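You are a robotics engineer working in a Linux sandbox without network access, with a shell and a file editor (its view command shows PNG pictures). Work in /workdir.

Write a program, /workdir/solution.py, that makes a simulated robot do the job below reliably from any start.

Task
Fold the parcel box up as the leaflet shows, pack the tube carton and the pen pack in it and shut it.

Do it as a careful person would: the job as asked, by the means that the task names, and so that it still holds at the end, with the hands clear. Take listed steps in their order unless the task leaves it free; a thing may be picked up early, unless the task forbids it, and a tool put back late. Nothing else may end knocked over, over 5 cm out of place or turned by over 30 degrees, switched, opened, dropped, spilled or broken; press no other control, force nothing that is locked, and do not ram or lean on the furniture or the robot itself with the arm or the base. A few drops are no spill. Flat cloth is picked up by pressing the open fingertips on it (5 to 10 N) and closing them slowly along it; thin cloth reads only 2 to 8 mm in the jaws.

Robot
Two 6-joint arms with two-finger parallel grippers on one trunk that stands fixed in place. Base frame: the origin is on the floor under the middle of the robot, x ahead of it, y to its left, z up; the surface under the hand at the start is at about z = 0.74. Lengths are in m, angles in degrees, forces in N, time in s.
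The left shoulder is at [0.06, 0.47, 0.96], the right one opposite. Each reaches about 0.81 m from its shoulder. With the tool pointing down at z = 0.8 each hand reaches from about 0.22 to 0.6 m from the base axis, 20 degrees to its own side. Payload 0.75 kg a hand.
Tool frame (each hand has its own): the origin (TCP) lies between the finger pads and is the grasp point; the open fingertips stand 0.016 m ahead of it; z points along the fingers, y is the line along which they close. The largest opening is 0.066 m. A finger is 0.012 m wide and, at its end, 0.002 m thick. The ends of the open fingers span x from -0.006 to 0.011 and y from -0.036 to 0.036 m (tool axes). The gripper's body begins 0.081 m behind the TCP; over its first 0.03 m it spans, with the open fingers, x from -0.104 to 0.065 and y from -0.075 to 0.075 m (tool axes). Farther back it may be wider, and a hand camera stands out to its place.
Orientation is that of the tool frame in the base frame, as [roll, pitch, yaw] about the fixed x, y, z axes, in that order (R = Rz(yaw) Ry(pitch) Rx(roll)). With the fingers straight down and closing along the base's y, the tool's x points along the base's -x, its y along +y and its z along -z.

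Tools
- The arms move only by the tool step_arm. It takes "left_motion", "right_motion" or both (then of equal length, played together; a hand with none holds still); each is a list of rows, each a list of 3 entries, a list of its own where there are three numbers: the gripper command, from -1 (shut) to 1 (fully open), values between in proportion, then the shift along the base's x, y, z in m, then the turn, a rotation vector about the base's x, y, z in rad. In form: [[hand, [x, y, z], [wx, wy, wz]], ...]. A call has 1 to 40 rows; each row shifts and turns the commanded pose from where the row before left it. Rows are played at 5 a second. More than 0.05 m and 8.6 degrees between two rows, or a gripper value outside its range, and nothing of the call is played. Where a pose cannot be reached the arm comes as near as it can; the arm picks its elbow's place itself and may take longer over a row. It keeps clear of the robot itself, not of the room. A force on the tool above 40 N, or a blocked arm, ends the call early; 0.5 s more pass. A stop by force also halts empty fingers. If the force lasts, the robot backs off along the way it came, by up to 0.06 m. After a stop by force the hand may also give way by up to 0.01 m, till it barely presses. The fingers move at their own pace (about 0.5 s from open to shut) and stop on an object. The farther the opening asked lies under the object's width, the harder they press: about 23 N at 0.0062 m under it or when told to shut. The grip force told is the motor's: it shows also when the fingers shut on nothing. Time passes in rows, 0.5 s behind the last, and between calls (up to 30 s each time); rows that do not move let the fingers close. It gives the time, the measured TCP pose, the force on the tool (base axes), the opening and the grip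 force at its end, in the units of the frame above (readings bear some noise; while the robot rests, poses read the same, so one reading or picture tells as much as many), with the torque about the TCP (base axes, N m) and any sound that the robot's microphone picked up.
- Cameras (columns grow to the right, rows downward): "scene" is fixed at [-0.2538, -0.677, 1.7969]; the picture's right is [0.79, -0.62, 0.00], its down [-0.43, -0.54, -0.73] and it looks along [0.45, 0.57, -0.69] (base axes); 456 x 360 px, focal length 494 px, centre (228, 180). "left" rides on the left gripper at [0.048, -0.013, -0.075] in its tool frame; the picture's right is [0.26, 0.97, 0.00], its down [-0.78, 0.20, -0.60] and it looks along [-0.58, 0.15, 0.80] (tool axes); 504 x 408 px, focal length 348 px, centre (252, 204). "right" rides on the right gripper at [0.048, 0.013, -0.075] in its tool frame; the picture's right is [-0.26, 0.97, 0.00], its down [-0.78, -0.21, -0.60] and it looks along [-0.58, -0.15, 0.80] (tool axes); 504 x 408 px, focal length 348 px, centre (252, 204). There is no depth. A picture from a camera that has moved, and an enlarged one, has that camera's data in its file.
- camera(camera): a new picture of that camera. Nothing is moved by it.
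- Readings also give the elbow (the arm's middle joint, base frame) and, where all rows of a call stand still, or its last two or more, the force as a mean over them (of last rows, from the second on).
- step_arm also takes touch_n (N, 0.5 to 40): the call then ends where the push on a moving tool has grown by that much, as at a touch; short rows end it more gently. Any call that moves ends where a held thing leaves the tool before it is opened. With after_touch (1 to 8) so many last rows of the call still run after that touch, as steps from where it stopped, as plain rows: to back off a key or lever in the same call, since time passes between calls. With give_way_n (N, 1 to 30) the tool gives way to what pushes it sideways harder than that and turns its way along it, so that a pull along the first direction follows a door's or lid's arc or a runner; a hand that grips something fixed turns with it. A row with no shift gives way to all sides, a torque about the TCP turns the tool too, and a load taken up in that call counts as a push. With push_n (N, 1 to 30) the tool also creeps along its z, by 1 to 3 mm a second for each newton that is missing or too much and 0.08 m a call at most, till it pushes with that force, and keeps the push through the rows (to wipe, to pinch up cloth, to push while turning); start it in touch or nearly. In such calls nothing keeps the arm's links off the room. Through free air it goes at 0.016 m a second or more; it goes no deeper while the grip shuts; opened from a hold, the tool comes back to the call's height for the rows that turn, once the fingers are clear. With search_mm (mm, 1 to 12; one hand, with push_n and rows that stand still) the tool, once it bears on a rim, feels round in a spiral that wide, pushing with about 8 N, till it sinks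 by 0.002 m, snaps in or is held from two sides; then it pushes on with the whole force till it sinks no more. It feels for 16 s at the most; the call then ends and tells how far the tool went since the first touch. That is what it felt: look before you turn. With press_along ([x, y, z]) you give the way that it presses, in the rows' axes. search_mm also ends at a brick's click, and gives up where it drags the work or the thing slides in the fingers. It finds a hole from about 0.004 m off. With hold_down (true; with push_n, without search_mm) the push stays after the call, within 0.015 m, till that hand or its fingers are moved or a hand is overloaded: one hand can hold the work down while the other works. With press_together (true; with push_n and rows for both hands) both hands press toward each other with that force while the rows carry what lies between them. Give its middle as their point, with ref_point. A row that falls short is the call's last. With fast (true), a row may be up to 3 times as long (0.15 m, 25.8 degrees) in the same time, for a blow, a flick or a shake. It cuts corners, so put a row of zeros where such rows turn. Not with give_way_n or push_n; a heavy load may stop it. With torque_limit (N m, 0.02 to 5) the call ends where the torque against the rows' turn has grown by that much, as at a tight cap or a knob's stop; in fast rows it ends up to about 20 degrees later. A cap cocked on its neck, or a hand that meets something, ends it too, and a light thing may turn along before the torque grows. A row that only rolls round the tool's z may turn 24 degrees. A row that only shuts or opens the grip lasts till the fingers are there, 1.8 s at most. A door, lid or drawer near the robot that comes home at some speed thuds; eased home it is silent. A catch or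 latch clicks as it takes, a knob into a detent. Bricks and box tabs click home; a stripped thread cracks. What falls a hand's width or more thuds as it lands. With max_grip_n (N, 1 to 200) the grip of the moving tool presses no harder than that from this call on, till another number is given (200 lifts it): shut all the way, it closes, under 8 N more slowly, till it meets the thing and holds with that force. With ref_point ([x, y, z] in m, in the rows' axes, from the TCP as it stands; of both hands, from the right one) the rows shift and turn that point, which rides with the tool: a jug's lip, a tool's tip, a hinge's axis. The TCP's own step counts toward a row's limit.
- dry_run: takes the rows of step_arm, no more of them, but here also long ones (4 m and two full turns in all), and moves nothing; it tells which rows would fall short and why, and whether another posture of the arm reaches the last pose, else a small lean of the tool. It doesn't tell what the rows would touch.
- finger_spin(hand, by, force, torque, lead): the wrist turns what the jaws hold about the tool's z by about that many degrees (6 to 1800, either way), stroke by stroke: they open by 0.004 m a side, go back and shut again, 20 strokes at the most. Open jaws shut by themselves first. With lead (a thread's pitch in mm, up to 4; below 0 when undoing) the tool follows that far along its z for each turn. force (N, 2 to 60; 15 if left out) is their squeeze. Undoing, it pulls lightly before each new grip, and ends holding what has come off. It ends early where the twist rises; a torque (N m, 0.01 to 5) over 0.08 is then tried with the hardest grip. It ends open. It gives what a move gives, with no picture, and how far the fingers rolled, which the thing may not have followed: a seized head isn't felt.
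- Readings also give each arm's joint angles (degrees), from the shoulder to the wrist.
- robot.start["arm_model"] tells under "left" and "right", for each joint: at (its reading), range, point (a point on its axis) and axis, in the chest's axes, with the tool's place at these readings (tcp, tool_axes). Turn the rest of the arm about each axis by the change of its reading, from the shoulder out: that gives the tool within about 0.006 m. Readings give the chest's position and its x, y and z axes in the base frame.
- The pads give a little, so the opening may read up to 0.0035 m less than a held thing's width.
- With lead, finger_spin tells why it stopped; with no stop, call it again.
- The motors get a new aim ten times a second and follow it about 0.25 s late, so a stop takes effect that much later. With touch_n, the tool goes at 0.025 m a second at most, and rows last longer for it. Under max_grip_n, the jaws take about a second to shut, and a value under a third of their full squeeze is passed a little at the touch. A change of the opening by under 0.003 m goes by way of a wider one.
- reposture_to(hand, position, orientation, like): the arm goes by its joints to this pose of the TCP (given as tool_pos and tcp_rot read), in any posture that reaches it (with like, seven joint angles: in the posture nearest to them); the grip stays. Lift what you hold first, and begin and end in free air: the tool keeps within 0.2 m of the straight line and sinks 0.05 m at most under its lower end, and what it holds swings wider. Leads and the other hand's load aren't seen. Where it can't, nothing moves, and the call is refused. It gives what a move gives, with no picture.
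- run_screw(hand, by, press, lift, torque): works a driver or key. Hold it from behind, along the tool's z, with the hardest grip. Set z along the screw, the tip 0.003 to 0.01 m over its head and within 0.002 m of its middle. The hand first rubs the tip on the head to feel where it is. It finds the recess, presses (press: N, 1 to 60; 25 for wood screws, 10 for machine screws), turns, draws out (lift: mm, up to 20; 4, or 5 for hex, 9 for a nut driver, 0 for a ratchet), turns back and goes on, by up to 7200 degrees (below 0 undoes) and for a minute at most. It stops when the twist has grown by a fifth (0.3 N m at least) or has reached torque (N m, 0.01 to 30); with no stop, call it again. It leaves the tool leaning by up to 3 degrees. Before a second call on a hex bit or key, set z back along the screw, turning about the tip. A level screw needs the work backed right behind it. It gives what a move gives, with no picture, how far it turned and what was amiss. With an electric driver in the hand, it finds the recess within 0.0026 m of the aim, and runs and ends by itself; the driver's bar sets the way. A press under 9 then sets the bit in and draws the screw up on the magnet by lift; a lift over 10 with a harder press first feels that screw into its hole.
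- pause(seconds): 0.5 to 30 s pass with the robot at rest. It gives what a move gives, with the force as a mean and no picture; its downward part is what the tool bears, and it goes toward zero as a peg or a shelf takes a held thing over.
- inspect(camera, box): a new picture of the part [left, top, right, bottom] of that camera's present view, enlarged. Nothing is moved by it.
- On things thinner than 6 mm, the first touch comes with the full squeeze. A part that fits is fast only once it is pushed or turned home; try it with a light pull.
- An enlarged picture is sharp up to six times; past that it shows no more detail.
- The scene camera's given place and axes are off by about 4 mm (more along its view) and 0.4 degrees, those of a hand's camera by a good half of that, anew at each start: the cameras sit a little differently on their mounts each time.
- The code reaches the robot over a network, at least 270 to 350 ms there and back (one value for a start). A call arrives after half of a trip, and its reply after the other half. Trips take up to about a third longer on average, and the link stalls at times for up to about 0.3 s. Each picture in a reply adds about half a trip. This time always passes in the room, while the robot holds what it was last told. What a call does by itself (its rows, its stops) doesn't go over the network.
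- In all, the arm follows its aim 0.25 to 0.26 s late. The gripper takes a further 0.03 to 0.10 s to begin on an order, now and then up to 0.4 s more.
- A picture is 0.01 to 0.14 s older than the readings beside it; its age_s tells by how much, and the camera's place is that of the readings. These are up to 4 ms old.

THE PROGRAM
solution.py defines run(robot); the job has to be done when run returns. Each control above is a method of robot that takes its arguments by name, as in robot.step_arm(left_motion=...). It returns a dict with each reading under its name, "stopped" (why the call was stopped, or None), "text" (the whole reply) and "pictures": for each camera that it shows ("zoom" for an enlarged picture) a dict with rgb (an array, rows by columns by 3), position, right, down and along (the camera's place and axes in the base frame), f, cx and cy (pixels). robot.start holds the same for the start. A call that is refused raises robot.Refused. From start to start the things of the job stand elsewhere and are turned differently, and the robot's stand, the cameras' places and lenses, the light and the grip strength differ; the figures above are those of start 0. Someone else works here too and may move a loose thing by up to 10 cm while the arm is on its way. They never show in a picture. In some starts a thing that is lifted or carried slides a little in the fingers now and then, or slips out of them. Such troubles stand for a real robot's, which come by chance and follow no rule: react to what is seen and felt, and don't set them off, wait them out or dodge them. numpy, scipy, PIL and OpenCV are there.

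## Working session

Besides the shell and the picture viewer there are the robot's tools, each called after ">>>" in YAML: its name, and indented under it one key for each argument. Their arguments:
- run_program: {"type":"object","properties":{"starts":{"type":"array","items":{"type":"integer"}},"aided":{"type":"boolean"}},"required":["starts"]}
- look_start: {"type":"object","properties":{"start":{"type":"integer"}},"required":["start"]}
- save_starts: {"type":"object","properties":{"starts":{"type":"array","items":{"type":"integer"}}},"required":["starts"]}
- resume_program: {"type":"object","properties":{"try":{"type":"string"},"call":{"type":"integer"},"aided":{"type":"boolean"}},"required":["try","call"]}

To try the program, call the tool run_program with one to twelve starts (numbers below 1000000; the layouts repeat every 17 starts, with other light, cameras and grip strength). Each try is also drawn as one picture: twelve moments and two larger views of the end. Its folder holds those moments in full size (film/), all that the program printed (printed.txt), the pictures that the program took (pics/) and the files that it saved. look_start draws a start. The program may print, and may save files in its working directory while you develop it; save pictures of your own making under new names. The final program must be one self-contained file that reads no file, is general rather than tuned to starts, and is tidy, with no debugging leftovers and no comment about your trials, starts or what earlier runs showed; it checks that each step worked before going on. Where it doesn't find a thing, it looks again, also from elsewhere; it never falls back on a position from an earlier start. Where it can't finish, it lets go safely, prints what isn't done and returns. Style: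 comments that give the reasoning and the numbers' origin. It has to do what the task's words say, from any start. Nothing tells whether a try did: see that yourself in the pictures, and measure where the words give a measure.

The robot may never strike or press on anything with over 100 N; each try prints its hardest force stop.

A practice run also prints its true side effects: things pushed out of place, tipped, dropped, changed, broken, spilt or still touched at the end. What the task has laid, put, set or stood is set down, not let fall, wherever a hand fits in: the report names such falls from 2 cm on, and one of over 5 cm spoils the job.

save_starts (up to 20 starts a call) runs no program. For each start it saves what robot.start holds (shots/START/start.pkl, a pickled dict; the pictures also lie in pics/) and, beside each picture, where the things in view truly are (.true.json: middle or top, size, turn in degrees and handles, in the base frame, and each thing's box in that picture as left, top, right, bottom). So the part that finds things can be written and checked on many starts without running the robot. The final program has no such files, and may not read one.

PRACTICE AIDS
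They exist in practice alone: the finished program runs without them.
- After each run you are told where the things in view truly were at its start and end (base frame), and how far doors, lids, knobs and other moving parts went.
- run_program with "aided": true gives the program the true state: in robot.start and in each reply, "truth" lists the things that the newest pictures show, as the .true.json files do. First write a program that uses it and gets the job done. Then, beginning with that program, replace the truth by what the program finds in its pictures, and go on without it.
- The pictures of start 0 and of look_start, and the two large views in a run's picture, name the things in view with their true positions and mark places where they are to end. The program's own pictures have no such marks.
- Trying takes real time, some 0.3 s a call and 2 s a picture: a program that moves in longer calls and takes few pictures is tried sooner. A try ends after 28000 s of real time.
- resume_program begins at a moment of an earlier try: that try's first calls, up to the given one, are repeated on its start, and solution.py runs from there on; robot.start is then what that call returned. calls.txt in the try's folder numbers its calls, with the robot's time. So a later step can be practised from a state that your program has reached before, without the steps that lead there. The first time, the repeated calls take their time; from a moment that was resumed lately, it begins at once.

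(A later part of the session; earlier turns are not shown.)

```bash
cd /workdir; cat src/box.py src/sight.py
```

```text
# ---------------------------------------------------------------------------
# The box
# ---------------------------------------------------------------------------

# The blank as measured in the cameras' pictures, in mm, in its own frame: the
# origin is on the table under the middle of the base, v points to the front
# wall and u to the side wall that is farther from the robot. Each panel has its
# parent, a point on its crease, the way it sticks out, and its outline.
CARD = 2.6


def _both(half):
    return half + [(-u, v) for u, v in reversed(half)]


PANELS = {
    "base": (None, None, None, _both([(91.3, 81.3), (91.3, -81.3)])),
    "front": ("base", (0, 81.3), (0, 1), _both([(92.8, 126.6), (92.8, 87), (91.3, 81.3)])),
    "top": ("front", (0, 126.6), (0, 1), _both([(88.7, 133.3), (88.7, 126.6)])),
    "inner": ("top", (0, 133.3), (0, 1), _both([(32, 176.5), (34, 179.4), (66, 179.4), (68, 176.5),
                                                (86, 176.5), (88.7, 133.3)])),
    "back": ("base", (0, -81.3), (0, -1), _both([(91.2, -81.3), (91.2, -127.5)])),
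    "lid": ("back", (0, -127.5), (0, -1), _both([(86.8, -127.5), (86.8, -279.5)])),
    "flap": ("lid", (0, -279.5), (0, -1), _both([(82.7, -279.5), (70.8, -317.1)])),
}
SIDE_NAME = {1: "far", -1: "near"}
for _s, _name in SIDE_NAME.items():
    for _part, _parent, _crease, _out, _outline in (
            ("side", "base", (91.3, 0), (1, 0), [(91.3, 78.5), (136.6, 78.5), (136.6, -79), (91.3, -79)]),
            ("front ear", _name + " side", (0, 78.5), (0, 1),
             [(94.5, 136.9), (124.5, 136.9), (134.7, 117), (134.7, 78.5), (94.5, 78.5)]),
            ("back ear", _name + " side", (0, -79), (0, -1),
             [(94.4, -79), (134.7, -79), (134.7, -111.2), (124.6, -131.2), (94.4, -131.2)]),
            ("wing", "lid", (86.8, 0), (1, 0),
             [(86.8, -133.5), (93.5, -135), (101.5, -140.5), (109, -148), (116.5, -159.5),
              (124.1, -174.5), (124.1, -259.7), (86.8, -273.8)])):
        PANELS[f"{_name} {_part}"] = (_parent, (_s * _crease[0], _crease[1]), (_s * _out[0], _out[1]),
                                      [(_s * u, v) for u, v in _outline][::_s])


class Box:
    """Where the blank lies and how far each crease is folded, in degrees."""

    def __init__(self, x, y, heading):
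        self.place = np.array([x, y, heading], float)   # heading: direction of v, in rad
        self.angle = {name: 0.0 for name in PANELS}

    def copy(self):
        other = Box(*self.place)
        other.angle = dict(self.angle)
        return other

    @property
    def flip(self):
        """1 if the front wall points to the robot's left, else -1; the work is then mirrored."""
        return 1 if math.sin(self.place[2]) > 0 else -1

    @property
    def axes(self):
        c, s = math.cos(self.place[2]), math.sin(self.place[2])
        return np.array([[s * self.flip, c, 0], [-c * self.flip, s, 0], [0, 0, 1]])

    @property
    def covered(self):
        """Whether the lid has come so far over that it is in the way of a hand at the front wall."""
        return self.angle["back"] + self.angle["lid"] > 125

    def at(self, u, v, z):
        return np.r_[self.place[:2], TABLE] + self.axes @ [u, v, z] / 1000

    def along(self, u, v, z):
        return self.axes @ np.array([u, v, z], float)

    def local(self, point):
        return (point - np.r_[self.place[:2], TABLE]) @ self.axes * 1000

    def hand(self, lean_u, lean_v, camera=(-1, 0)):
        """Fingers down, the hand leaning toward +u and +v by so many degrees, its camera toward (u, v)."""
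        up = self.along(math.tan(math.radians(lean_u)), math.tan(math.radians(lean_v)), 1)
        return tool_axes(-up, self.along(*camera, 0))

    def frame(self, name):
        """(R, t): a point X of the flat blank is now at R X + t, in the box's frame."""
        parent, crease, out, _ = PANELS[name]
        if parent is None:
            return np.eye(3), np.zeros(3)
        R0, t0 = self.frame(parent)
        pivot = np.array([*crease, CARD / 2])
        a = math.radians(self.angle[name])
        R = rot_x(a * out[1]) if out[1] else rot_y(-a * out[0])
        return R0 @ R, R0 @ (pivot - R @ pivot) + t0

    def on(self, name, u, v, z=CARD / 2):
        """Where a point of the flat blank is now, in the base frame."""
        R, t = self.frame(name)
        return self.at(*(R @ [u, v, z] + t))

    def arc(self, name, angle, radius, along, gap=0.0):
        """A point `gap` mm off a panel's outer face, were the panel folded to `angle`.

        It lies `radius` from the crease, and at the flat blank's u or v = `along` on it.
        """
        parent, crease, out, _ = PANELS[name]
        R, t = self.frame(parent)
        pivot = np.array([along, crease[1], CARD / 2] if out[1] else [crease[0], along, CARD / 2])
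        point = pivot + radius * (np.array([*out, 0]) * cos(angle) + UP * sin(angle))
        return self.at(*(R @ point + t)) - self.normal(name, angle) * (CARD / 2 + gap) / 1000

    def normal(self, name, angle):
        """The way to push a panel that stands at `angle` to fold it farther."""
        parent, _, out, _ = PANELS[name]
        return self.axes @ self.frame(parent)[0] @ (UP * cos(angle) - np.array([*out, 0]) * sin(angle))



# ---------------------------------------------------------------------------
# Seeing
# ---------------------------------------------------------------------------

CARD_TINT = 0.22    # (red - blue) / (red + blue) of the card; the table has 0
CARD_HUE = 0.6      # (green - blue) / (red - blue) of the card; yellow has 0.8, red 0
TABLE_COLOUR, CARD_COLOUR = np.float32([0.9, 0.9, 0.9]), np.float32([0.82, 0.68, 0.49])


def sample(image, pixels):
    """The image's values at the pixels; nan outside it."""
    pixels = np.asarray(pixels, np.float32)
    values = cv2.remap(image, pixels.reshape(-1, pixels.shape[-2], 2), None, cv2.INTER_LINEAR, borderValue=math.nan)
    return values.reshape(pixels.shape[:-1] + image.shape[2:])


def camera_axes(picture):
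    return Rotation.from_matrix(np.stack([picture[k] for k in ("right", "down", "along")], 1)).as_matrix()


def table_grey(views):
    """The table's colour in a camera's pictures: the commonest tint there that is nearly grey."""
    spots = grid(np.arange(0.3, 0.55, 0.005), np.arange(-0.5, 0.5, 0.005), [TABLE])
    rgb = np.vstack([sample(view.rgb * view.arm.grey * view.open[..., None], view.project(spots)) for view in views])
    rgb = rgb[rgb.min(1) > 0]
    tint = np.log(rgb[:, 0] / rgb[:, 2])
    counts, bounds = np.histogram(tint, 25, (-0.25, 0.25))
    grey = np.median(rgb[np.abs(tint - bounds[counts.argmax()] - 0.01) < 0.03], 0)
    return grey / grey.mean()


def grid(xs, ys, zs):
    return np.stack(np.meshgrid(xs, ys, zs), -1).reshape(-1, 3)


class View:
    """A picture of a hand camera: where it was taken, what is card in it and what the hands hide."""

    def __init__(self, arm, picture, edge):
        self.arm, self.q, self.picture = arm, arm.q.copy(), picture
        self.read_p, self.read_R = np.array(picture["position"]), camera_axes(picture)
        self.f, self.centre = picture["f"], np.array([picture["cx"], picture["cy"]]) - 0.5
        self.develop(edge)

    def develop(self, edge):
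        rgb = cv2.GaussianBlur((self.picture["rgb"] / self.arm.grey).astype(np.float32), (0, 0), 0.7)
        # The exposure changes; table and card are about equally light and fill most of a picture.
        self.rgb = rgb / np.float32(np.percentile(rgb.mean(2), 75))
        red, green, blue = cv2.split(self.rgb)
        self.light = (red + green + blue) / 3
        self.tint = (red - blue) / np.maximum(red + blue, 1.1) / CARD_TINT
        # The hands are black: under half as light as the table, and not tinted like shaded card.
        dark = ((self.light < 0.5) & (self.tint < 0.35)).astype(np.uint8)
        hidden = cv2.dilate(cv2.morphologyEx(dark, cv2.MORPH_OPEN, np.ones((7, 7), np.uint8)), np.ones((7, 7), np.uint8))
        self.open = np.where(hidden, np.nan, 1).astype(np.float32)
        card = (np.abs(self.tint - 1.3) < 0.9) & (np.abs(green - blue - CARD_HUE * (red - blue)) < 0.17 * (red - blue))
        self.vote = np.where(hidden, 0, 2 * card - 1).astype(np.float32)    # card 1, hidden 0, anything else -1
        self.tint *= self.open
        # Cut edges are dark and standing panels shaded: that shows them against the card behind them.
        contrast = cv2.morphologyEx(self.light, cv2.MORPH_GRADIENT, np.ones((5, 5), np.uint8))
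        self.contrast = np.clip(contrast / 0.3, 0, 1) * self.open
        # The floor may have the card's colour: beyond the table's edge, that counts for nothing.
        p, R = self.pose()
        rows, columns = np.indices(card.shape)
        rays = np.dstack([(np.dstack([columns, rows]) - self.centre) / self.f, np.ones(card.shape)]) @ R.T
        self.vote[card & ((edge - p[0]) * -rays[..., 2] > (p[2] - TABLE) * rays[..., 0])] = 0

    def pose(self, errors=None):
        """The camera's true position and axes, given the arm's six joint offsets and six mounting errors."""
        errors = np.r_[self.arm.offsets, self.arm.mount] if errors is None else errors
        p0, R0 = forward(self.arm.name, self.q)
        p1, R1 = forward(self.arm.name, self.q + errors[:6])
        R = R1 @ R0.T @ self.read_R
        return p1 + R1 @ R0.T @ (self.read_p - p0) + R @ errors[6:9], R @ turn(errors[9:])

    def project(self, points, pose=None):
        p, R = pose or self.pose()
        ahead = (points - p) @ R
        return self.centre + self.f * ahead[..., :2] / np.maximum(ahead[..., 2:], 0.005)

    def outline(self, faces, pose):
        """Which pixels a body made of these polygons covers."""
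        mask = np.zeros(self.light.shape, np.uint8)
        for face in faces:
            cv2.fillPoly(mask, [np.clip(self.project(face, pose) * 8, -4e4, 4e4).round().astype(np.int32)], 1, shift=3)
        return mask.astype(np.float32)


class Slab:
    """A flat prism: a panel of the box, or a pack. Lengths in mm."""

    def __init__(self, outline, heights, spacing=5.0):
        self.corners = np.array([np.c_[outline, np.zeros(len(outline)) + z] for z in heights])
        sides = np.roll(self.corners, -1, 1) - self.corners
        lengths = np.linalg.norm(sides[0], axis=1)
        # Samples along the edges of both faces, each a pair of points 1 mm apart.
        self.edges = np.stack([self.corners[:, i, None] + sides[:, i, None] * ((k + 0.5) / count + np.c_[[0, 1]] / length)
                               for i, length in enumerate(lengths)
                               for count in [int(length / spacing + 0.2)] for k in range(count)], 1)
        self.cut = np.zeros(self.edges.shape[1], bool)

    def depth_of(self, points):
        """How far points lie inside the outline."""
        outline = self.corners[0, :, :2].astype(np.float32)
        return np.array([cv2.pointPolygonTest(outline, (float(u), float(v)), True) for u, v in points[:, :2]])


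SLABS = {name: Slab(panel[3], (0, CARD)) for name, panel in PANELS.items()}
for _slab in SLABS.values():
    _slab.cut = np.all([other.depth_of(_slab.edges[0, :, 0]) < -0.3 for other in SLABS.values() if other is not _slab], 0)


class Body:
    """Slabs placed in the base frame, given as (slab, R, t): a slab's point X is at R X + t."""

    def __init__(self, parts):
        self.parts = parts
        # Indexed by the face (lower or upper), the sample, and its two points.
        self.edges = np.concatenate([slab.edges @ R.T + t for slab, R, t in parts], 1)
        self.cut = np.concatenate([slab.cut for slab, _, _ in parts])

    @classmethod
    def of(cls, box, panels=PANELS):
        origin, axes = box.at(0, 0, 0), box.axes / 1000
        return cls([(SLABS[name], axes @ R, origin + axes @ t) for name in panels for R, t in [box.frame(name)]])

    def faces(self):
        for slab, R, t in self.parts:
            low, high = slab.corners @ R.T + t
            yield from [low, high] + [np.array([low[i - 1], low[i], high[i], high[i - 1]]) for i in range(len(low))]


def find_edges(view, pose, body, feature, reach):
    """Match the samples on a body's outline to where `feature` falls from 1 to 0 in the picture.

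    Gives the samples' indices, their outward normals in the picture and where
    along these the edge lies (nan where none was found), in pixels.
    """
    pixels = view.project(body.edges, pose)
    at, way = pixels[:, :, 0], pixels[:, :, 1] - pixels[:, :, 0]
    normal = way[..., ::-1] * [1, -1] / (np.linalg.norm(way, axis=-1, keepdims=True) + 1e-9)
    mask = view.outline(body.faces(), pose)
    left, right = sample(mask, at + 1.5 * normal), sample(mask, at - 1.5 * normal)
    normal *= np.sign(right - left)[..., None]
    clear = np.isfinite(sample(feature, at + 3 * normal) + sample(feature, at - 3 * normal))
    outer = (np.abs(left - right) > 0.9) & clear & (sample(mask, at + 5 * normal) == 0)
    index = np.flatnonzero(outer.any(0))
    face = outer[:, index].argmax(0)
    normal = normal[face, index]
    # Where a dark cut edge is in sight, the card's colour ends halfway across it.
    lower, upper = body.edges[:, index, 0]
    which = np.array([face, np.where(body.cut[index], ((pose[0] - upper) * (upper - lower)).sum(1) > 0, face)]), index
    if not len(index):
        return which, normal, np.zeros(0)
    at = at[which].mean(0)
    steps = np.arange(-reach - 2, reach + 2.1, 0.5)
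    line = at[:, None] + normal[:, None] * steps[:, None]
    values = np.clip(sample(feature, line), -0.2, 1.2)
    fall = np.nan_to_num(values[:, :-6] - values[:, 6:])
    best = (np.minimum(fall, 0.6) + 0.2 * fall) * np.exp(-0.7 * (steps[3:-3] / reach) ** 2)
    rows, best = np.arange(len(index))[:, None], best.argmax(1)[:, None]
    near = np.clip(best + np.arange(-4, 5), 0, fall.shape[1] - 1)
    weights = np.maximum(fall[rows, near], 0) ** 3 + 1e-9
    found = (weights * steps[3:-3][near]).sum(1) / weights.sum(1)
    return which, normal, np.where(fall[rows, best][:, 0] > 0.35, (at * normal).sum(1) + found, np.nan)


class Fit:
    """Moves a model till its outline lies on the edges in the pictures.

    `model(x)` gives a Body and the camera pose for each view; x starts at zero
    and is held there by its standard deviations `spread`.
    """

    def __init__(self, views, features, model, spread, reaches=(24, 24, 16, 10, 6, 4, 3)):
        self.x, prior = np.zeros(len(spread)), np.diag(1 / np.square(spread))
        for reach in reaches:
            body, poses = model(self.x)
            matches = [find_edges(view, pose, body, feature, reach) for view, pose, feature in zip(views, poses, features)]

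            def misses(x):
                body, poses = model(x)
                points = body.edges[:, :, 0]
                return np.concatenate([(view.project(points[which].mean(0), pose) * normal).sum(1) - found
                                       for view, pose, (which, normal, found) in zip(views, poses, matches)])

            miss, start = misses(self.x), self.x
            slope = np.stack([misses(self.x + step) - miss for step in np.diag(spread) * 1e-3], 1) / spread * 1e3
            slope, first, scale = slope[~np.isnan(miss)], miss[~np.isnan(miss)], max(reach / 4, 0.8)
            for _ in range(8):
                left = first + slope @ (self.x - start)
                # Neighbouring samples err alike, so each counts as a ninth.
                weight = 1 / (1 + (left / scale) ** 2) ** 2 / (3 * scale) ** 2
                self.information = slope.T @ (slope * weight[:, None])
                self.x = self.x - np.linalg.solve(self.information + prior, slope.T @ (weight * left) + prior @ self.x)
        self.doubt = np.sqrt(np.diag(np.linalg.inv(self.information + prior)))
        self.matched = int((np.abs(left) < 1.5).sum())
        self.share = self.matched / max(len(miss), 1)


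def search(views, box, places):
    """Of the given (x, y, heading), those where the box covers card and has bare table round it, best first."""
    body, origin, axes = Body.of(box), box.at(0, 0, 0), box.axes
    spots = grid(np.arange(-120, 121, 24), np.arange(-300, 181, 24), [CARD / 2])
    inside = (np.vstack([spots[slab.depth_of(spots) > 0] @ R.T + t for slab, R, t in body.parts]) - origin) @ axes
    shadow = np.zeros((200, 200), np.uint8)       # the footprint, at 5 mm a pixel
    for face in body.faces():
        cv2.fillPoly(shadow, [(((face - origin) @ axes)[:, :2] * 200 + 100).astype(np.int32)], 1)
    rim = max(cv2.findContours(cv2.dilate(shadow, np.ones((7, 7), np.uint8)), cv2.RETR_EXTERNAL, cv2.CHAIN_APPROX_NONE)[0], key=len)[::4, 0]
    points = np.vstack([inside, np.c_[(rim - 100) / 200, np.zeros(len(rim))]]).astype(np.float32)
    weights = np.r_[np.full(len(inside), 1 / len(inside)), np.full(len(rim), -1 / len(rim))]
    maps = [cv2.blur(view.vote, (9, 9)) for view in views]
    scores = np.zeros(len(places))
    for heading in np.unique(places[:, 2]):
        rows = places[:, 2] == heading
        there = (points @ Box(0, 0, heading).axes.T)[None] + np.c_[places[rows, :2], np.full(rows.sum(), TABLE)][:, None]
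        for view, image in zip(views, maps):
            scores[rows] += np.nan_to_num(sample(image, view.project(there))) @ weights
    return places[np.argsort(-scores)]


def from_above(view, xs, ys, height):
    """The picture laid on a level plane `height` above the table: rows along x, columns along y."""
    spots = np.stack(np.meshgrid(xs, ys, [TABLE + height], indexing="ij"), -1)[:, :, 0]
    pixels = view.project(spots)
    return sample(view.rgb, pixels), sample(view.open, pixels)


def lines_across(views, xs, ys):
    """For each x, how strongly the colour changes there all along y: high at the table's edge."""
    changes = []
    for view in views:
        rgb = from_above(view, xs, ys, 0)[0]
        changes.append(np.abs(np.roll(rgb, 2, 0) - np.roll(rgb, -2, 0)).sum(2))
    changes = np.hstack(changes)
    changes[[0, 1, -2, -1]] = np.nan
    return np.array([np.median(row[np.isfinite(row)]) if np.isfinite(row).sum() > 40 else 0 for row in changes])


class Pack:
    """A thing to be packed: its size in mm, its print, and where it was seen last.

    The print is a list of rectangles (x0, x1, y0, y1) with their colour relative to the table's.
    """

    def __init__(self, name, size, colour, patches):
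        self.name, self.size = name, np.array(size) / 1000
        self.patches = [((-size[0] / 2, size[0] / 2, -size[1] / 2, size[1] / 2), colour)] + patches
        self.centre, self.yaw = None, None

    def corners(self):
        return grid([-0.5, 0.5], [-0.5, 0.5], [0]) * self.size @ rot_z(self.yaw).T + np.r_[self.centre, TABLE]

    def painted(self, yaw, step, ground=TABLE_COLOUR):
        """The pack from above on a plain ground, at `step` metres a pixel, and a mask of it with 10 mm of the ground."""
        half = round((np.linalg.norm(self.size[:2]) / 2 + 0.01) / step)
        across = np.arange(-half, half + 1) * step * 1000
        x = across[:, None] * math.cos(yaw) + across * math.sin(yaw)
        y = across * math.cos(yaw) - across[:, None] * math.sin(yaw)
        image = np.full(x.shape + (3,), ground, np.float32)
        for (x0, x1, y0, y1), colour in self.patches:
            depth = np.minimum(np.minimum(x - x0, x1 - x), np.minimum(y - y0, y1 - y))
            image += np.clip(depth / max(step * 1000, 1.5) + 0.5, 0, 1)[..., None] * (colour - image)
        return image, np.float32((np.abs(x) < 500 * self.size[0] + 10) & (np.abs(y) < 500 * self.size[1] + 10))

    def match(self, views, centre, reach, yaws, step, in_box):
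        """The best match of the print within `reach` (x, y) of `centre`: its score up to 1, place and yaw."""
        floor, ground = (CARD / 1000, CARD_COLOUR) if in_box else (0, TABLE_COLOUR)
        rim = len(self.painted(0, step)[0]) // 2
        xs, ys = (middle + step * np.arange(-n - rim, n + rim + 1) for middle, n in zip(centre, (np.array(reach) / step).astype(int)))
        layers = [from_above(view, xs, ys, floor + self.size[2]) for view in views]
        seen = sum(np.nan_to_num(clear) for _, clear in layers)
        image = (sum(np.nan_to_num(rgb * clear[..., None]) for rgb, clear in layers) + 0.01 * ground) / (seen[..., None] + 0.01)
        # Shadows and glare change the lightness, so the hues count twice as much.
        weigh = np.float32(np.eye(3) - 1 / 6)
        # A faint grain keeps blank parts from matching anything.
        image = np.float32(image @ weigh + 0.02 * (np.indices(seen.shape).sum(0) % 2)[..., None])
        best = (-1, centre, 0)
        for yaw in yaws:
            template, mask = self.painted(yaw, step, ground)
            scores = cv2.matchTemplate(image, template @ weigh, cv2.TM_CCOEFF_NORMED, mask=mask)
            i, j = np.unravel_index(scores.argmax(), scores.shape)
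            best = max(best, (scores[i, j], np.array([xs[i + rim], ys[j + rim]]), yaw), key=lambda each: each[0])
        return best

    def find(self, views, centre, reach, in_box=False):
        """Look for the pack in the pictures, and note where it lies if it is there."""
        _, centre, yaw = self.match(views, centre, reach, np.radians(np.arange(0, 360, 8)), 0.003, in_box)
        self.score, centre, yaw = self.match(views, centre, (0.008, 0.008), yaw + np.radians(np.arange(-8, 9)), 0.0008, in_box)
        found = self.score > 0.46       # other things score up to 0.4, a pack under glare from 0.5 on
        if found:
            self.centre, self.yaw = centre, yaw
        return found


def packs():
    """The tube carton and the pen pack, with their prints as the cameras show them."""
    yellow, red, blue = (1.3, 1.2, 0.2), (1.2, 0.3, 0.28), (0.3, 0.38, 1.05)
    return [Pack("tube carton", (85, 55, 19), (1.3, 1.3, 1.3),
                 [((-35.5, -13.5, -22, -8), yellow), ((-11, 11, -22, -8), red), ((13.5, 35.5, -22, -8), blue)]),
            Pack("pen pack", (142, 40, 18), red,
                 [((17, 64, 6.5, 13), (0.3, 0.25, 0.25)), ((17, 64, -3.2, 3.2), yellow), ((17, 64, -13, -6.5), (0.55, 0.6, 1.2)),
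                  ((-62, -7, 0, 8), (1.25, 0.75, 0.7)), ((-62, 5, -12, -8), (1.22, 0.55, 0.5))])]
```

```bash
cd /workdir; cat src/calib.py src/job.py
```

```text
# The last 22 mm of a finger as the hand cameras show it: its outline in the tool's x and -z,
# and how far its inner and its outer face lie from the pad's plane there, in mm.
FINGER = Slab([(-1.55, -16), (8.15, -16), (14.15, 14), (-12.1, 14)], ([0, 0, 3, 3], [2.45, 2.45, 15.9, 15.9]), 0.7)
FINGER.edges = FINGER.edges[:, FINGER.edges[0, :, 0, 1] < 6]
FINGER.cut = FINGER.cut[:FINGER.edges.shape[1]]
OPEN_FINGERS = Body([(FINGER, np.array([[1, 0, 0], [0, 0, s], [0, -1, 0]]) / 1000, np.array([0, s * WIDEST / 2, 0])) for s in (1, -1)])
OFFSET_SPREAD = np.radians([0.8, 0.5, 0.5, 1.5, 1.5, 3])     # how far the joints read wrong
SURE = 0.85         # the share of a model's outline that lies on edges when the model is right


class Eyes:
    """The hand cameras, and how the arms that carry them read wrong."""

    def __init__(self, rig):
        self.rig, self.sightings, self.mounts = rig, [], {}
        self.edge = 0.0     # x of the table's near edge

    def views(self, *arms):
        return [View(arm, self.rig.picture(arm.name), self.edge) for arm in arms or self.rig.arms.values()]

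    def vantage(self, arm, aim, lean, camera, distance):
        """A waypoint from which the camera has `aim` in the free upper part of its picture.

        `lean` (degrees) and `camera` are given ahead and toward the arm's own side.
        """
        own = np.array([1, np.sign(SHOULDER[arm.name][1]), 1])
        R = tool_axes(-own * np.r_[np.tan(np.radians(lean)), 1], own * np.r_[camera, 0])
        ray = R @ arm.camera_R @ unit([0, -0.33, 1])
        return Way(arm.reachable(aim - ray * distance + R @ ([0, 0, TIP] - arm.camera_p), R), R, WIDEST)

    def check_mount(self, arm, views):
        """How the camera sits on its mount, from where the open fingers are in its pictures."""
        views = [view for view in views if view.arm is arm]
        spread = np.array([0.0015, 0.0015, 0.0027] + [0.0026] * 3)

        def model(x):
            return OPEN_FINGERS, [(arm.camera_p + arm.camera_R @ x[:3], arm.camera_R @ turn(x[3:]))] * len(views)

        fit = Fit(views, [(0.9 - view.light) / 0.55 for view in views], model, spread, (20, 20, 14, 10, 5, 3))
        # The finger's shape is good to 0.3 mm, however many pictures show it.
        doubt = np.linalg.inv(fit.information + np.diag(spread ** -2)) + np.diag([0.0003 ** 2] * 3 + [0] * 3)
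        self.mounts[arm] = fit.x, np.linalg.cholesky(np.linalg.inv(doubt)).T
        arm.mount = fit.x

    def sight(self, view, box, spread):
        """Where a camera stood relative to the flat blank, from the blank's outline in its picture."""
        (p, R), body = view.pose(), Body.of(box)
        fit = Fit([view], [view.tint], lambda x: (body, [(p + x[:3], turn(x[3:]) @ R)]),
                  np.repeat(spread, 3), (30, 30, 20, 20, 12, 8, 5, 3, 3))
        # The play in the joints leaves about 0.4 mm and 0.1 degrees that no offset explains.
        doubt = np.linalg.inv(fit.information + np.eye(6)) + np.diag(np.repeat([0.0004, 0.002], 3) ** 2)
        fit.view, fit.box, fit.pose = view, box.copy(), (p + fit.x[:3], turn(fit.x[3:]) @ R)
        fit.weight = np.linalg.cholesky(np.linalg.inv(doubt)).T
        return fit

    def calibrate(self, box):
        """Solve for the arms' errors and the blank's place that explain all sightings best."""
        arms = list(self.rig.arms.values())

        def misses(x):
            out = [(x[24:] - box.place) / 0.1]
            for arm, errors in zip(arms, x[:24].reshape(2, 12)):
                mount, weight = self.mounts[arm]
                out += [errors[:6] / OFFSET_SPREAD, weight @ (errors[6:] - mount)]
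            for fit in self.sightings:
                p, R = fit.view.pose(x[12 * arms.index(fit.view.arm):][:12])
                back = rot_z(fit.box.place[2] - x[26])
                p = back @ (p - np.r_[x[24:26], 0]) + np.r_[fit.box.place[:2], 0]
                out.append(fit.weight @ np.r_[p - fit.pose[0], turn_vector(back @ R @ fit.pose[1].T)])
            return np.concatenate(out)

        start = np.concatenate([np.r_[arm.offsets, arm.mount] for arm in arms] + [box.place])
        result = least_squares(misses, start, loss="soft_l1", f_scale=2, x_scale=0.01)
        for arm, errors in zip(arms, result.x[:24].reshape(2, 12)):
            arm.correct(errors[:6], errors[6:])
        box.place = result.x[24:]
        return np.linalg.norm(result.fun[27:].reshape(-1, 6), axis=1)

    def find_blank(self, views):
        """The flat blank, from survey pictures. Its two ends are much alike, so both ways round are tried."""
        places = search(views, Box(0, 0, 1), grid(np.arange(0.2, 0.6, 0.02), np.arange(-0.36, 0.37, 0.02), np.radians(np.arange(-175, 180, 10))))
        tries = []
        for place in places[0], places[np.cos(places[:, 2] - places[0, 2]) < 0][0]:
            steps = np.linspace(-0.03, 0.03, 9)
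            box = Box(*search(views, Box(*place), place + grid(steps, steps, 8 * steps))[0])
            fits = [fit for fit in (self.sight(view, box, (0.02, 0.06)) for view in views) if fit.matched > 40 and fit.share > 0.7]
            tries.append((sum(fit.matched for fit in fits), box, fits))
        _, box, self.sightings = max(tries, key=lambda each: each[0])
        return box

    def survey(self, x, y, *arms):
        """Pictures from high up of the table round (x, y) on the left and (x, -y) on the right."""
        arms = arms or self.rig.arms.values()
        self.rig.travel({arm: self.vantage(arm, np.array([x, math.copysign(y, SHOULDER[arm.name][1]), TABLE]), (15, 0), (-1, 0), 0.42)
                         for arm in arms}, 0.2, within=1)
        return self.views(*arms)

    def find_edge(self, views):
        """The table's near edge: the farthest line that runs all across the pictures."""
        xs = np.arange(0.12, 0.36, 0.0025)
        strength = lines_across(views, xs, np.arange(-0.45, 0.45, 0.005))
        self.edge = xs[strength > 0.3].max(initial=0.17) - 0.005

    def overview(self):
        """Find the flat blank from high up. Gives it and the pictures."""
        views = []
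        for x, ys in (0.3, (0.4, 0.16)), (0.4, (0.3, 0.14)):
            for y in ys:
                views += self.survey(x, y)
            for arm in self.rig.arms.values():
                arm.grey = table_grey([view for view in views if view.arm is arm])
            for view in views:
                view.develop(self.edge)
            self.find_edge(views)
            for view in views:
                view.develop(self.edge)
            box = self.find_blank(views)
            if self.sightings:
                return box, views
        raise Trouble("the flat blank is not in sight")

    def start_up(self):
        """Find the blank and calibrate both arms on it. Gives the blank and the survey's pictures."""
        arms = self.rig.arms.values()
        for _ in range(3):
            box, views = self.overview()
            for arm in arms:
                self.check_mount(arm, views)
            misses = self.calibrate(box)
            # Leans and rolls like those of the work, so that each joint's offset shows.
            for lean, camera, distance, reach in (((20, 10), (-1, 0), 0.24, 190), ((0, 0), (0, 1), 0.2, 160), ((-20, 0), (0, 1), 0.2, 160),
                                                  ((0, 45), (0, 1), 0.33, 160), ((20, 30), (1, 1), 0.33, 160),
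                                                  ((0, 45), (0, -1), 0.26, 160), ((0, 45), (-1, 0), 0.22, 200)):
                plans = {}
                for arm in arms:
                    aim = box.at(0, np.sign(SHOULDER[arm.name][1]) * box.flip * reach - 65, 0)
                    way = self.vantage(arm, aim, lean, camera, distance)
                    way.point[0] = np.clip(way.point[0], 0.27, 0.47)    # between the robot's platform and the leaflet
                    if arm.can_take(way):
                        plans[arm] = way
                if plans:
                    self.rig.travel(plans, 0.1, within=1)
                    # A camera may still be 7 degrees off in a new posture; mostly it is under 2.
                    fits = [max((self.sight(view, box, spread) for spread in ((0.008, 0.025), (0.02, 0.07))), key=lambda fit: fit.matched)
                            for view in self.views(*plans)]
                    self.sightings += [fit for fit in fits if fit.matched > 25 and fit.share > 0.7]
                    misses = self.calibrate(box)
            print("calibration", len(misses), np.round(misses, 1), [np.degrees(arm.offsets).round(1) for arm in arms])  # dev
            # Sightings that are missing or disagree mean that the blank was moved meanwhile.
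            if len(misses) >= 13 and misses.max() < 4:
                self.find_edge(views)       # only now do both cameras put it at the same place
                return box, views
            for arm in arms:
                arm.correct(np.zeros(6), arm.mount)
        raise Trouble("the arms could not be calibrated on the blank")

    def fit_box(self, views, box, chains):
        """Fit the box's place and its angles to the pictures.

        `chains` are the panels, each group hinged one to the next, that have just been
        folded. A fold that failed is too far off for its edges to be matched, so these
        are first tried at all angles for where they cover the most card.
        """
        poses, tints = [view.pose() for view in views], [view.tint for view in views]

        def refine(box, spreads):
            def moved(x):
                other = box.copy()
                other.place = box.place + x[:3]
                other.angle.update({name: box.angle[name] + change for name, change in zip(spreads, x[3:])})
                return other

            fit = Fit(views, tints, lambda x: (Body.of(moved(x)), poses), np.r_[0.008, 0.008, 0.04, list(spreads.values())])
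            fit.box, fit.doubts = moved(fit.x), dict(zip(spreads, fit.doubt[3:]))
            return fit

        def score(box, panels):
            """How much card the box covers, and how well the cut edges of these panels show."""
            faces = list(Body.of(box).faces())
            total = sum((view.outline(faces, pose) * view.vote).sum() for view, pose in zip(views, poses))
            if panels:
                body = Body.of(box, panels)
                edges = body.edges[:, body.cut, 0].mean(0)
                total += 30 * sum(np.nansum(sample(contrast, view.project(edges, pose)))
                                  for view, pose, contrast in zip(views, poses, contrasts))
            return total

        meant = refine(box, {}).box
        # The tabs' slots would pass for the edges of ears.
        slots = [np.array([meant.at(s * u, v, CARD) for u, v in ((27, 66), (74, 66), (74, 83), (27, 83))]) for s in (-1, 1)]
        contrasts = [view.contrast * (1 - view.outline(slots, pose)) for view, pose in zip(views, poses)]
        scanned, folded = meant.copy(), sum(chains, ())
        for chain in chains:
            def scan(steps, panels):
                def tried(angles):
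                    scanned.angle.update(zip(chain, angles))
                    return score(scanned, panels)

                tried(max(itertools.product(*steps), key=tried))

            if len(chain) == 1:
                scan([np.arange(-20, 111, 4)], chain)
            else:
                # The first steps are too coarse for the cut edges to tell.
                coarse, fine = (15, np.arange(-16, 17, 4)) if len(chain) == 2 else (30, np.arange(-10, 11, 10))
                scan([np.arange(0, 91, coarse)] * len(chain), ())
                scan([scanned.angle[name] + fine for name in chain], chain)
        spreads = {name: 8 if name in folded else 3 for name, angle in box.angle.items() if abs(angle) > 1 or name in folded}
        fits = [refine(start, spreads) for start in ([meant, scanned] if chains else [meant])]
        return max(fits, key=lambda fit: score(fit.box, folded) + 15 * fit.matched + 100 * (fit is fits[0]))

    def locate(self, views, box, chains, reach=0.13):
        """The best fit of the box to the pictures: where it was, or else anywhere within `reach` and 40 degrees."""
        fit = self.fit_box(views, box, chains)
        if fit.share < SURE:
            moved, steps = box.copy(), np.arange(-reach, reach + 0.001, 0.01)
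            moved.place = search(views, box, box.place + grid(steps, steps, np.radians(np.arange(-40, 41, 5))))[0]
            fit = max(fit, self.fit_box(views, moved, chains), key=lambda fit: fit.matched)
        return fit


# ---------------------------------------------------------------------------
# The job
# ---------------------------------------------------------------------------

GRASP = 0.005       # height of the fingertips above a pack's underside
ASIDE = 0.365       # the blank and the low leaning hands need the table up to this |y|
# From where the box is looked at: the hands' lean and the side of their cameras,
# then the (u, v) at which the front hand and the lid's hand look.
STATIONS = (((0, 15), (0, 1), (0, 80), (0, -160)), ((0, 25), (-1, 0), (-10, 60), (-10, -170)))


class Job(Folder):
    """The steps of the job, each checked by a look and tried again if need be."""

    def __init__(self, rig):
        super().__init__(rig)
        self.eyes, self.packs, self.views = Eyes(rig), packs(), []

    def let_go(self):
        """Stop pushing, loosen the jaws and draw both hands back the way their fingers point."""
        for arm in sorted(self.rig.arms.values(), key=lambda arm: np.linalg.norm(arm.push)):
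            opening = min(arm.width + 0.012, WIDEST) if arm.width > 0.001 else 0
            with contextlib.suppress(Trouble):
                self.rig.move({arm: [Way(arm.tip(), arm.R, push=NO_PUSH), *opened(opening)]}, 0.01)
                self.rig.move({arm: Way(arm.reachable(arm.tip() - 0.06 * arm.R[:, 2], arm.aim_R))}, 0.01)

    @contextlib.contextmanager
    def attempt(self):
        """A move that goes wrong ends with the hands clear; the look after it tells what is left to do."""
        try:
            yield
        except Trouble as trouble:
            self.tell(f"TROUBLE {trouble}", *self.rig.arms.values())
            self.let_go()

    def viewpoints(self):
        """New pictures of the box, from one pair of places after another."""
        for lean, camera, *aims in STATIONS:
            with self.attempt():
                self.rig.travel({arm: self.eyes.vantage(arm, self.box.at(*aim, 20), lean, camera, 0.35)
                                 for arm, aim in zip((self.hand(1), self.hand(-1)), aims)}, 0.2, within=1)
            yield self.eyes.views()
        yield self.eyes.survey(0.35, 0.16)

    def look(self, least=None, chains=None):
        """Find the box anew, and tell whether its panels have the `least` angles.

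        One pair of pictures will do if it leaves no doubt that they have.
        """
        least, views, tries = least or {}, [], []
        for more in self.viewpoints():
            views = views[-2:] + more
            fit = self.eyes.locate(views, self.box, chains or [(name,) for name in least])
            tries.append((fit, views))
            beyond_doubt = all(fit.box.angle[name] - 2 * fit.doubts[name] >= angle for name, angle in least.items())
            self.seen(fit, least)  # dev
            if fit.share >= SURE and (beyond_doubt or len(tries) > 1):
                break
        else:
            fit, views = max(tries, key=lambda each: each[0].share)
        if fit.share < 0.6:
            raise Trouble("the box is not in sight")
        self.box, self.views = fit.box, views
        return all(self.box.angle[name] >= angle for name, angle in least.items())

    def bring(self, x, y, slack=1.0):
        """Move the box till it lies square to the robot at (x, y), with y mirrored as the work is."""
        goal = np.array([x, y * self.box.flip, math.pi / 2 * self.box.flip])
        for _ in range(3):
            if self.box.covered or (np.abs(self.box.place - goal) < slack * np.array([0.008, 0.01, 0.08])).all():
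                return
            with self.attempt():
                (self.slide if self.box.angle["front"] > 80 else self.drag)(goal)
            self.look()

    def fold(self, place, move, least, chains=None, most=180):
        """Make a move with the box at `place`, till a look shows the `least` angles and none of them over `most`."""
        for slack in 1, 0.6, 0.6:
            self.bring(*place, slack)
            with self.attempt():
                move()
            if self.look(least, chains) and max(self.box.angle[name] for name in least) <= most:
                return
        raise Trouble(", ".join(f"the {name} is at {self.box.angle[name]:.0f} degrees" for name in least))

    # The packs.

    def seek(self, pack):
        """Look all over the table for a pack that is not where it was."""
        for x, y in (0.3, 0.4), (0.3, 0.16), (0.42, 0.45), (0.42, 0.25):
            if pack.find(self.eyes.survey(x, y), (0.42, 0), (0.24, 0.62)):
                self.park()
                return
        raise Trouble(f"the {pack.name} is not in sight")

    def over(self, arm, pack, height, back=0.0):
        """The jaws across a pack, with the camera on the shoulder's side, where the wrist can turn it."""
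        along = np.array([math.cos(pack.yaw), math.sin(pack.yaw), 0])
        along *= np.sign(along[:2] @ (SHOULDER[arm.name][:2] - pack.centre))
        return Way(np.r_[pack.centre, TABLE + height] + back * along, tool_axes(-UP, along), WIDEST)

    def headroom(self, arm):
        """How high a hand has to carry a pack to the box: the lid's hand passes over the lid."""
        panels = ["front"] if arm is self.hand(1) else PANELS
        return Body.of(self.box, panels).edges[..., 2].max() - TABLE + 0.028

    def in_box(self, pack):
        return self.box.angle["front"] > 80 and (np.abs(self.box.local(np.r_[pack.centre, TABLE])[:2]) < 85).all()

    def glance(self, arm, pack):
        """Look at a pack under the hand. Tells whether it is in sight, and whether it lies as expected."""
        centre, yaw = pack.centre, pack.yaw
        found = pack.find(self.eyes.views(arm), centre, (0.04, 0.04), self.in_box(pack))
        self.spotted(pack, centre)  # dev
        return found, found and np.linalg.norm(pack.centre - centre) < 0.012 and abs(math.sin(pack.yaw - yaw)) < sin(12)

    def spot(self, pack):
        """Look at a pack from close by, till it lies where it is expected. Gives the arm that is over it."""
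        for _ in range(4):
            arm = self.hand(1 if self.box.local(np.r_[pack.centre, TABLE])[1] > -15 else -1)
            self.rig.travel({arm: self.over(arm, pack, 0.085, 0.03)}, max(self.headroom(arm), 0.085), within=0.004)
            found, in_place = self.glance(arm, pack)
            if in_place:
                return arm
            if not found:
                self.seek(pack)
        raise Trouble(f"the {pack.name} does not lie still")

    def lower(self, arm, z):
        """Lower the fingertips to the height z, or till they or their load rest on something. Gives what is left."""
        # A step of 9 mm against something gives about 9 N; friction alone reads up to 3 N.
        while arm.tip()[2] > z + 0.0015 and arm.force[2] < 5.5 and (arm.tip() - arm.aimed_tip())[2] < 0.012:
            self.rig.move({arm: Way(arm.aimed_tip() - min(arm.tip()[2] - z, 0.009) * UP, rows=2)})
        return arm.tip()[2] - z

    def pick(self, pack):
        """Grip a pack across its width. Gives the arm."""
        for _ in range(2):
            arm = self.spot(pack)
            way = self.over(arm, pack, 0.032)
            if self.in_box(pack):
                way.opening = pack.size[1] + 0.009      # there is little room beside it
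            self.rig.travel({arm: way}, 0.032)
            if all(self.glance(arm, pack)):     # it may have been moved while the hand came down
                break
        if self.lower(arm, TABLE + GRASP) < 0.008:
            self.rig.move({arm: [*SHUT, Way(rows=1)]})
            self.tell(f"picked {pack.name}", arm)
            if abs(arm.width - pack.size[1]) < 0.005:
                return arm
        raise Trouble(f"the {pack.name} is not in the jaws")

    def carry(self, arm, pack, point, R, height):
        """Set the held pack down at `point`; if something is in the way, back where it was."""
        rig, home = self.rig, Way(arm.aimed_tip() + 0.015 * UP, arm.aim_R)
        try:
            rig.travel({arm: Way(np.r_[point[:2], TABLE + min(height, 0.062)], R)}, height, within=0.002)
            # A pack that has slipped out leaves the jaws shut. One may come to lie on the other, but not on a wall.
            blocked = arm.width > pack.size[1] - 0.006 and self.lower(arm, point[2] + GRASP) > 0.024
        except Trouble:
            blocked = True
        self.tell(f"carried {pack.name} {blocked}", arm)
        if blocked:
            rig.travel({arm: home}, height, within=0.003)
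            self.lower(arm, TABLE + GRASP)
        rig.move({arm: [Way(arm.tip()), *opened(min(pack.size[1] + 0.006, WIDEST)), Way(rows=1), Way(arm.tip() + 0.06 * UP)]}, 0.012)
        pack.centre, pack.yaw = arm.tip()[:2], math.atan2(arm.R[1, 0], arm.R[0, 0])

    def set_aside(self, pack):
        """Lay a pack out of the way of the folding and clear of the blank, unless it is."""
        for _ in range(5):
            if np.abs(pack.corners()[:, 1]).min() > ASIDE - 0.005:
                return
            side = np.sign(pack.centre[1] - self.box.at(0, -70, 0)[1])
            y = max((side * Body.of(self.box).edges[..., 1]).max() + 0.01, ASIDE + 0.005) + pack.size[1] / 2
            with self.attempt():
                self.carry(self.pick(pack), pack, np.array([0.39, side * y, TABLE]), DOWN, 0.02)
            self.spot(pack)
        raise Trouble(f"the {pack.name} lies in the way")

    def pack(self, pack, place):
        """Lay a pack across the box: at the back if the lid's hand brings it, else at the front."""
        half = 500 * pack.size[1]
        for slack in 1, 0.6, 0.6, 0.6:
            self.bring(*place, slack)
            with self.attempt():
                self.park()
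                arm = self.pick(pack)
                v = 46.5 - half if arm is self.hand(1) else half - 61
                self.carry(arm, pack, self.box.at(0, v, CARD), self.box.hand(0, 0), self.headroom(arm))
            self.look()
            if pack.find(self.views, self.box.place[:2], (0.09, 0.09), in_box=True):
                # The wings and the flap come down along the walls and need 10 mm there.
                u, v, _ = self.box.local(pack.corners()).T
                self.tell(f"in box {pack.score:.2f} {u} {v}")
                if np.abs(u).max() < 79 and -74 < v.min() and v.max() < 64:
                    return
        raise Trouble(f"the {pack.name} does not lie in the box")

    # The steps, in their order.

    def prepare(self):
        self.box, views = self.eyes.start_up()
        for pack in self.packs:
            if not pack.find(views, (0.42, 0), (0.24, 0.62)):
                self.seek(pack)
        self.park()
        for pack in self.packs:
            self.set_aside(pack)
        self.look()

    def place(self, x, y, on_table):
        """A place for the box, moved out till its middle is `on_table` from the table's edge, as far as the arms reach."""
        return np.clip(self.eyes.edge + on_table, x, x + 0.027), y

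    def raise_side(self, s):
        # Work on the near side needs room from the robot's platform; work on the far side has to be in reach.
        place = self.place(0.405, 0.06, 0.13) if s < 0 else self.place(0.36, 0.072, 0.07)
        side, front_ear, back_ear = (f"{SIDE_NAME[s]} {part}" for part in ("side", "front ear", "back ear"))
        self.fold(place, lambda: self.fold_side(s), {side: 77}, [(side, front_ear), (front_ear,), (back_ear,)])

    def turn_ears(self, end):
        ears = [f"{side} {'front' if end > 0 else 'back'} ear" for side in ("near", "far")]
        self.fold(self.place(0.36, 0.02, 0.07), lambda: self.fold_ears(end, [ear for ear in ears if self.box.angle[ear] < 58]),
                  dict.fromkeys(ears, 58))

    def roll_front(self):
        place, clicks = self.place(0.36, 0.02, 0.07), self.rig.clicks
        self.fold(place, self.curl_front, {"top": 38})
        # A wall that is not locked springs back to about 50 degrees.
        self.fold(place, self.lock_front, {"front": 83}, [("front", "top", "inner")])
        # Each tab clicks as it goes home. The last few tenths of a millimetre need more force.
        for force in 14, 22, 28:
            with self.attempt():
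                self.seat_tabs(force)
            if self.rig.clicks >= clicks + 2:
                break

    def lift_lid(self, y):
        # Moved toward the front hand, the box leaves the lid's hand room to lean.
        self.fold(self.place(0.39, y, 0.11), self.raise_back, {"back": 28}, [("back", "lid")])

    def fold_lid(self):
        near, far = self.place(0.405, 0.16, 0.1), self.place(0.36, 0.16, 0.07)
        self.fold(self.place(0.39, 0.07, 0.11), self.lay_back, {"back": 1}, [("back", "lid")], most=14)
        self.fold(near, lambda: self.fold_wing(-1), {"near wing": 80})
        self.fold(far, lambda: self.fold_wing(1), {"far wing": 84})
        self.fold(far, self.fold_flap, {"flap": 57})
        self.lift_lid(0.025)

    def middle(self):
        """Where both hands reach into the box."""
        return self.place(0.39, 0.025, 0.11)

    def pack_both(self):
        for pack in sorted(self.packs, key=lambda pack: pack.centre[1] * self.box.flip):
            self.pack(pack, self.middle())

    def close(self):
        # A lid that is not held by its flap springs back to about 50 degrees.
        self.fold(self.middle(), self.shut, {"back": 80, "lid": 84}, [("back", "lid"), ("flap",)])

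    def steps(self):
        return [("finding the things", self.prepare),
                ("raising the near side", lambda: self.raise_side(-1)),
                ("raising the far side", lambda: self.raise_side(1)),
                ("turning in the front ears", lambda: self.turn_ears(1)),
                ("turning in the back ears", lambda: self.turn_ears(-1)),
                ("locking the front wall", self.roll_front),
                ("raising the back wall", lambda: self.lift_lid(0.07)),
                ("folding the wings and the flap", self.fold_lid),
                ("packing", self.pack_both),
                ("shutting the lid", self.close)]


def run(robot):
    job = Job(Rig(robot))
    steps = job.steps()
    try:
        while steps:
            steps[0][1]()
            del steps[0]
    except (Trouble, robot.Refused) as trouble:
        print(f"Stopped: {trouble}. Not done: {'; '.join(name for name, _ in steps)}.")
        job.let_go()
    with job.attempt():
        job.park()
```

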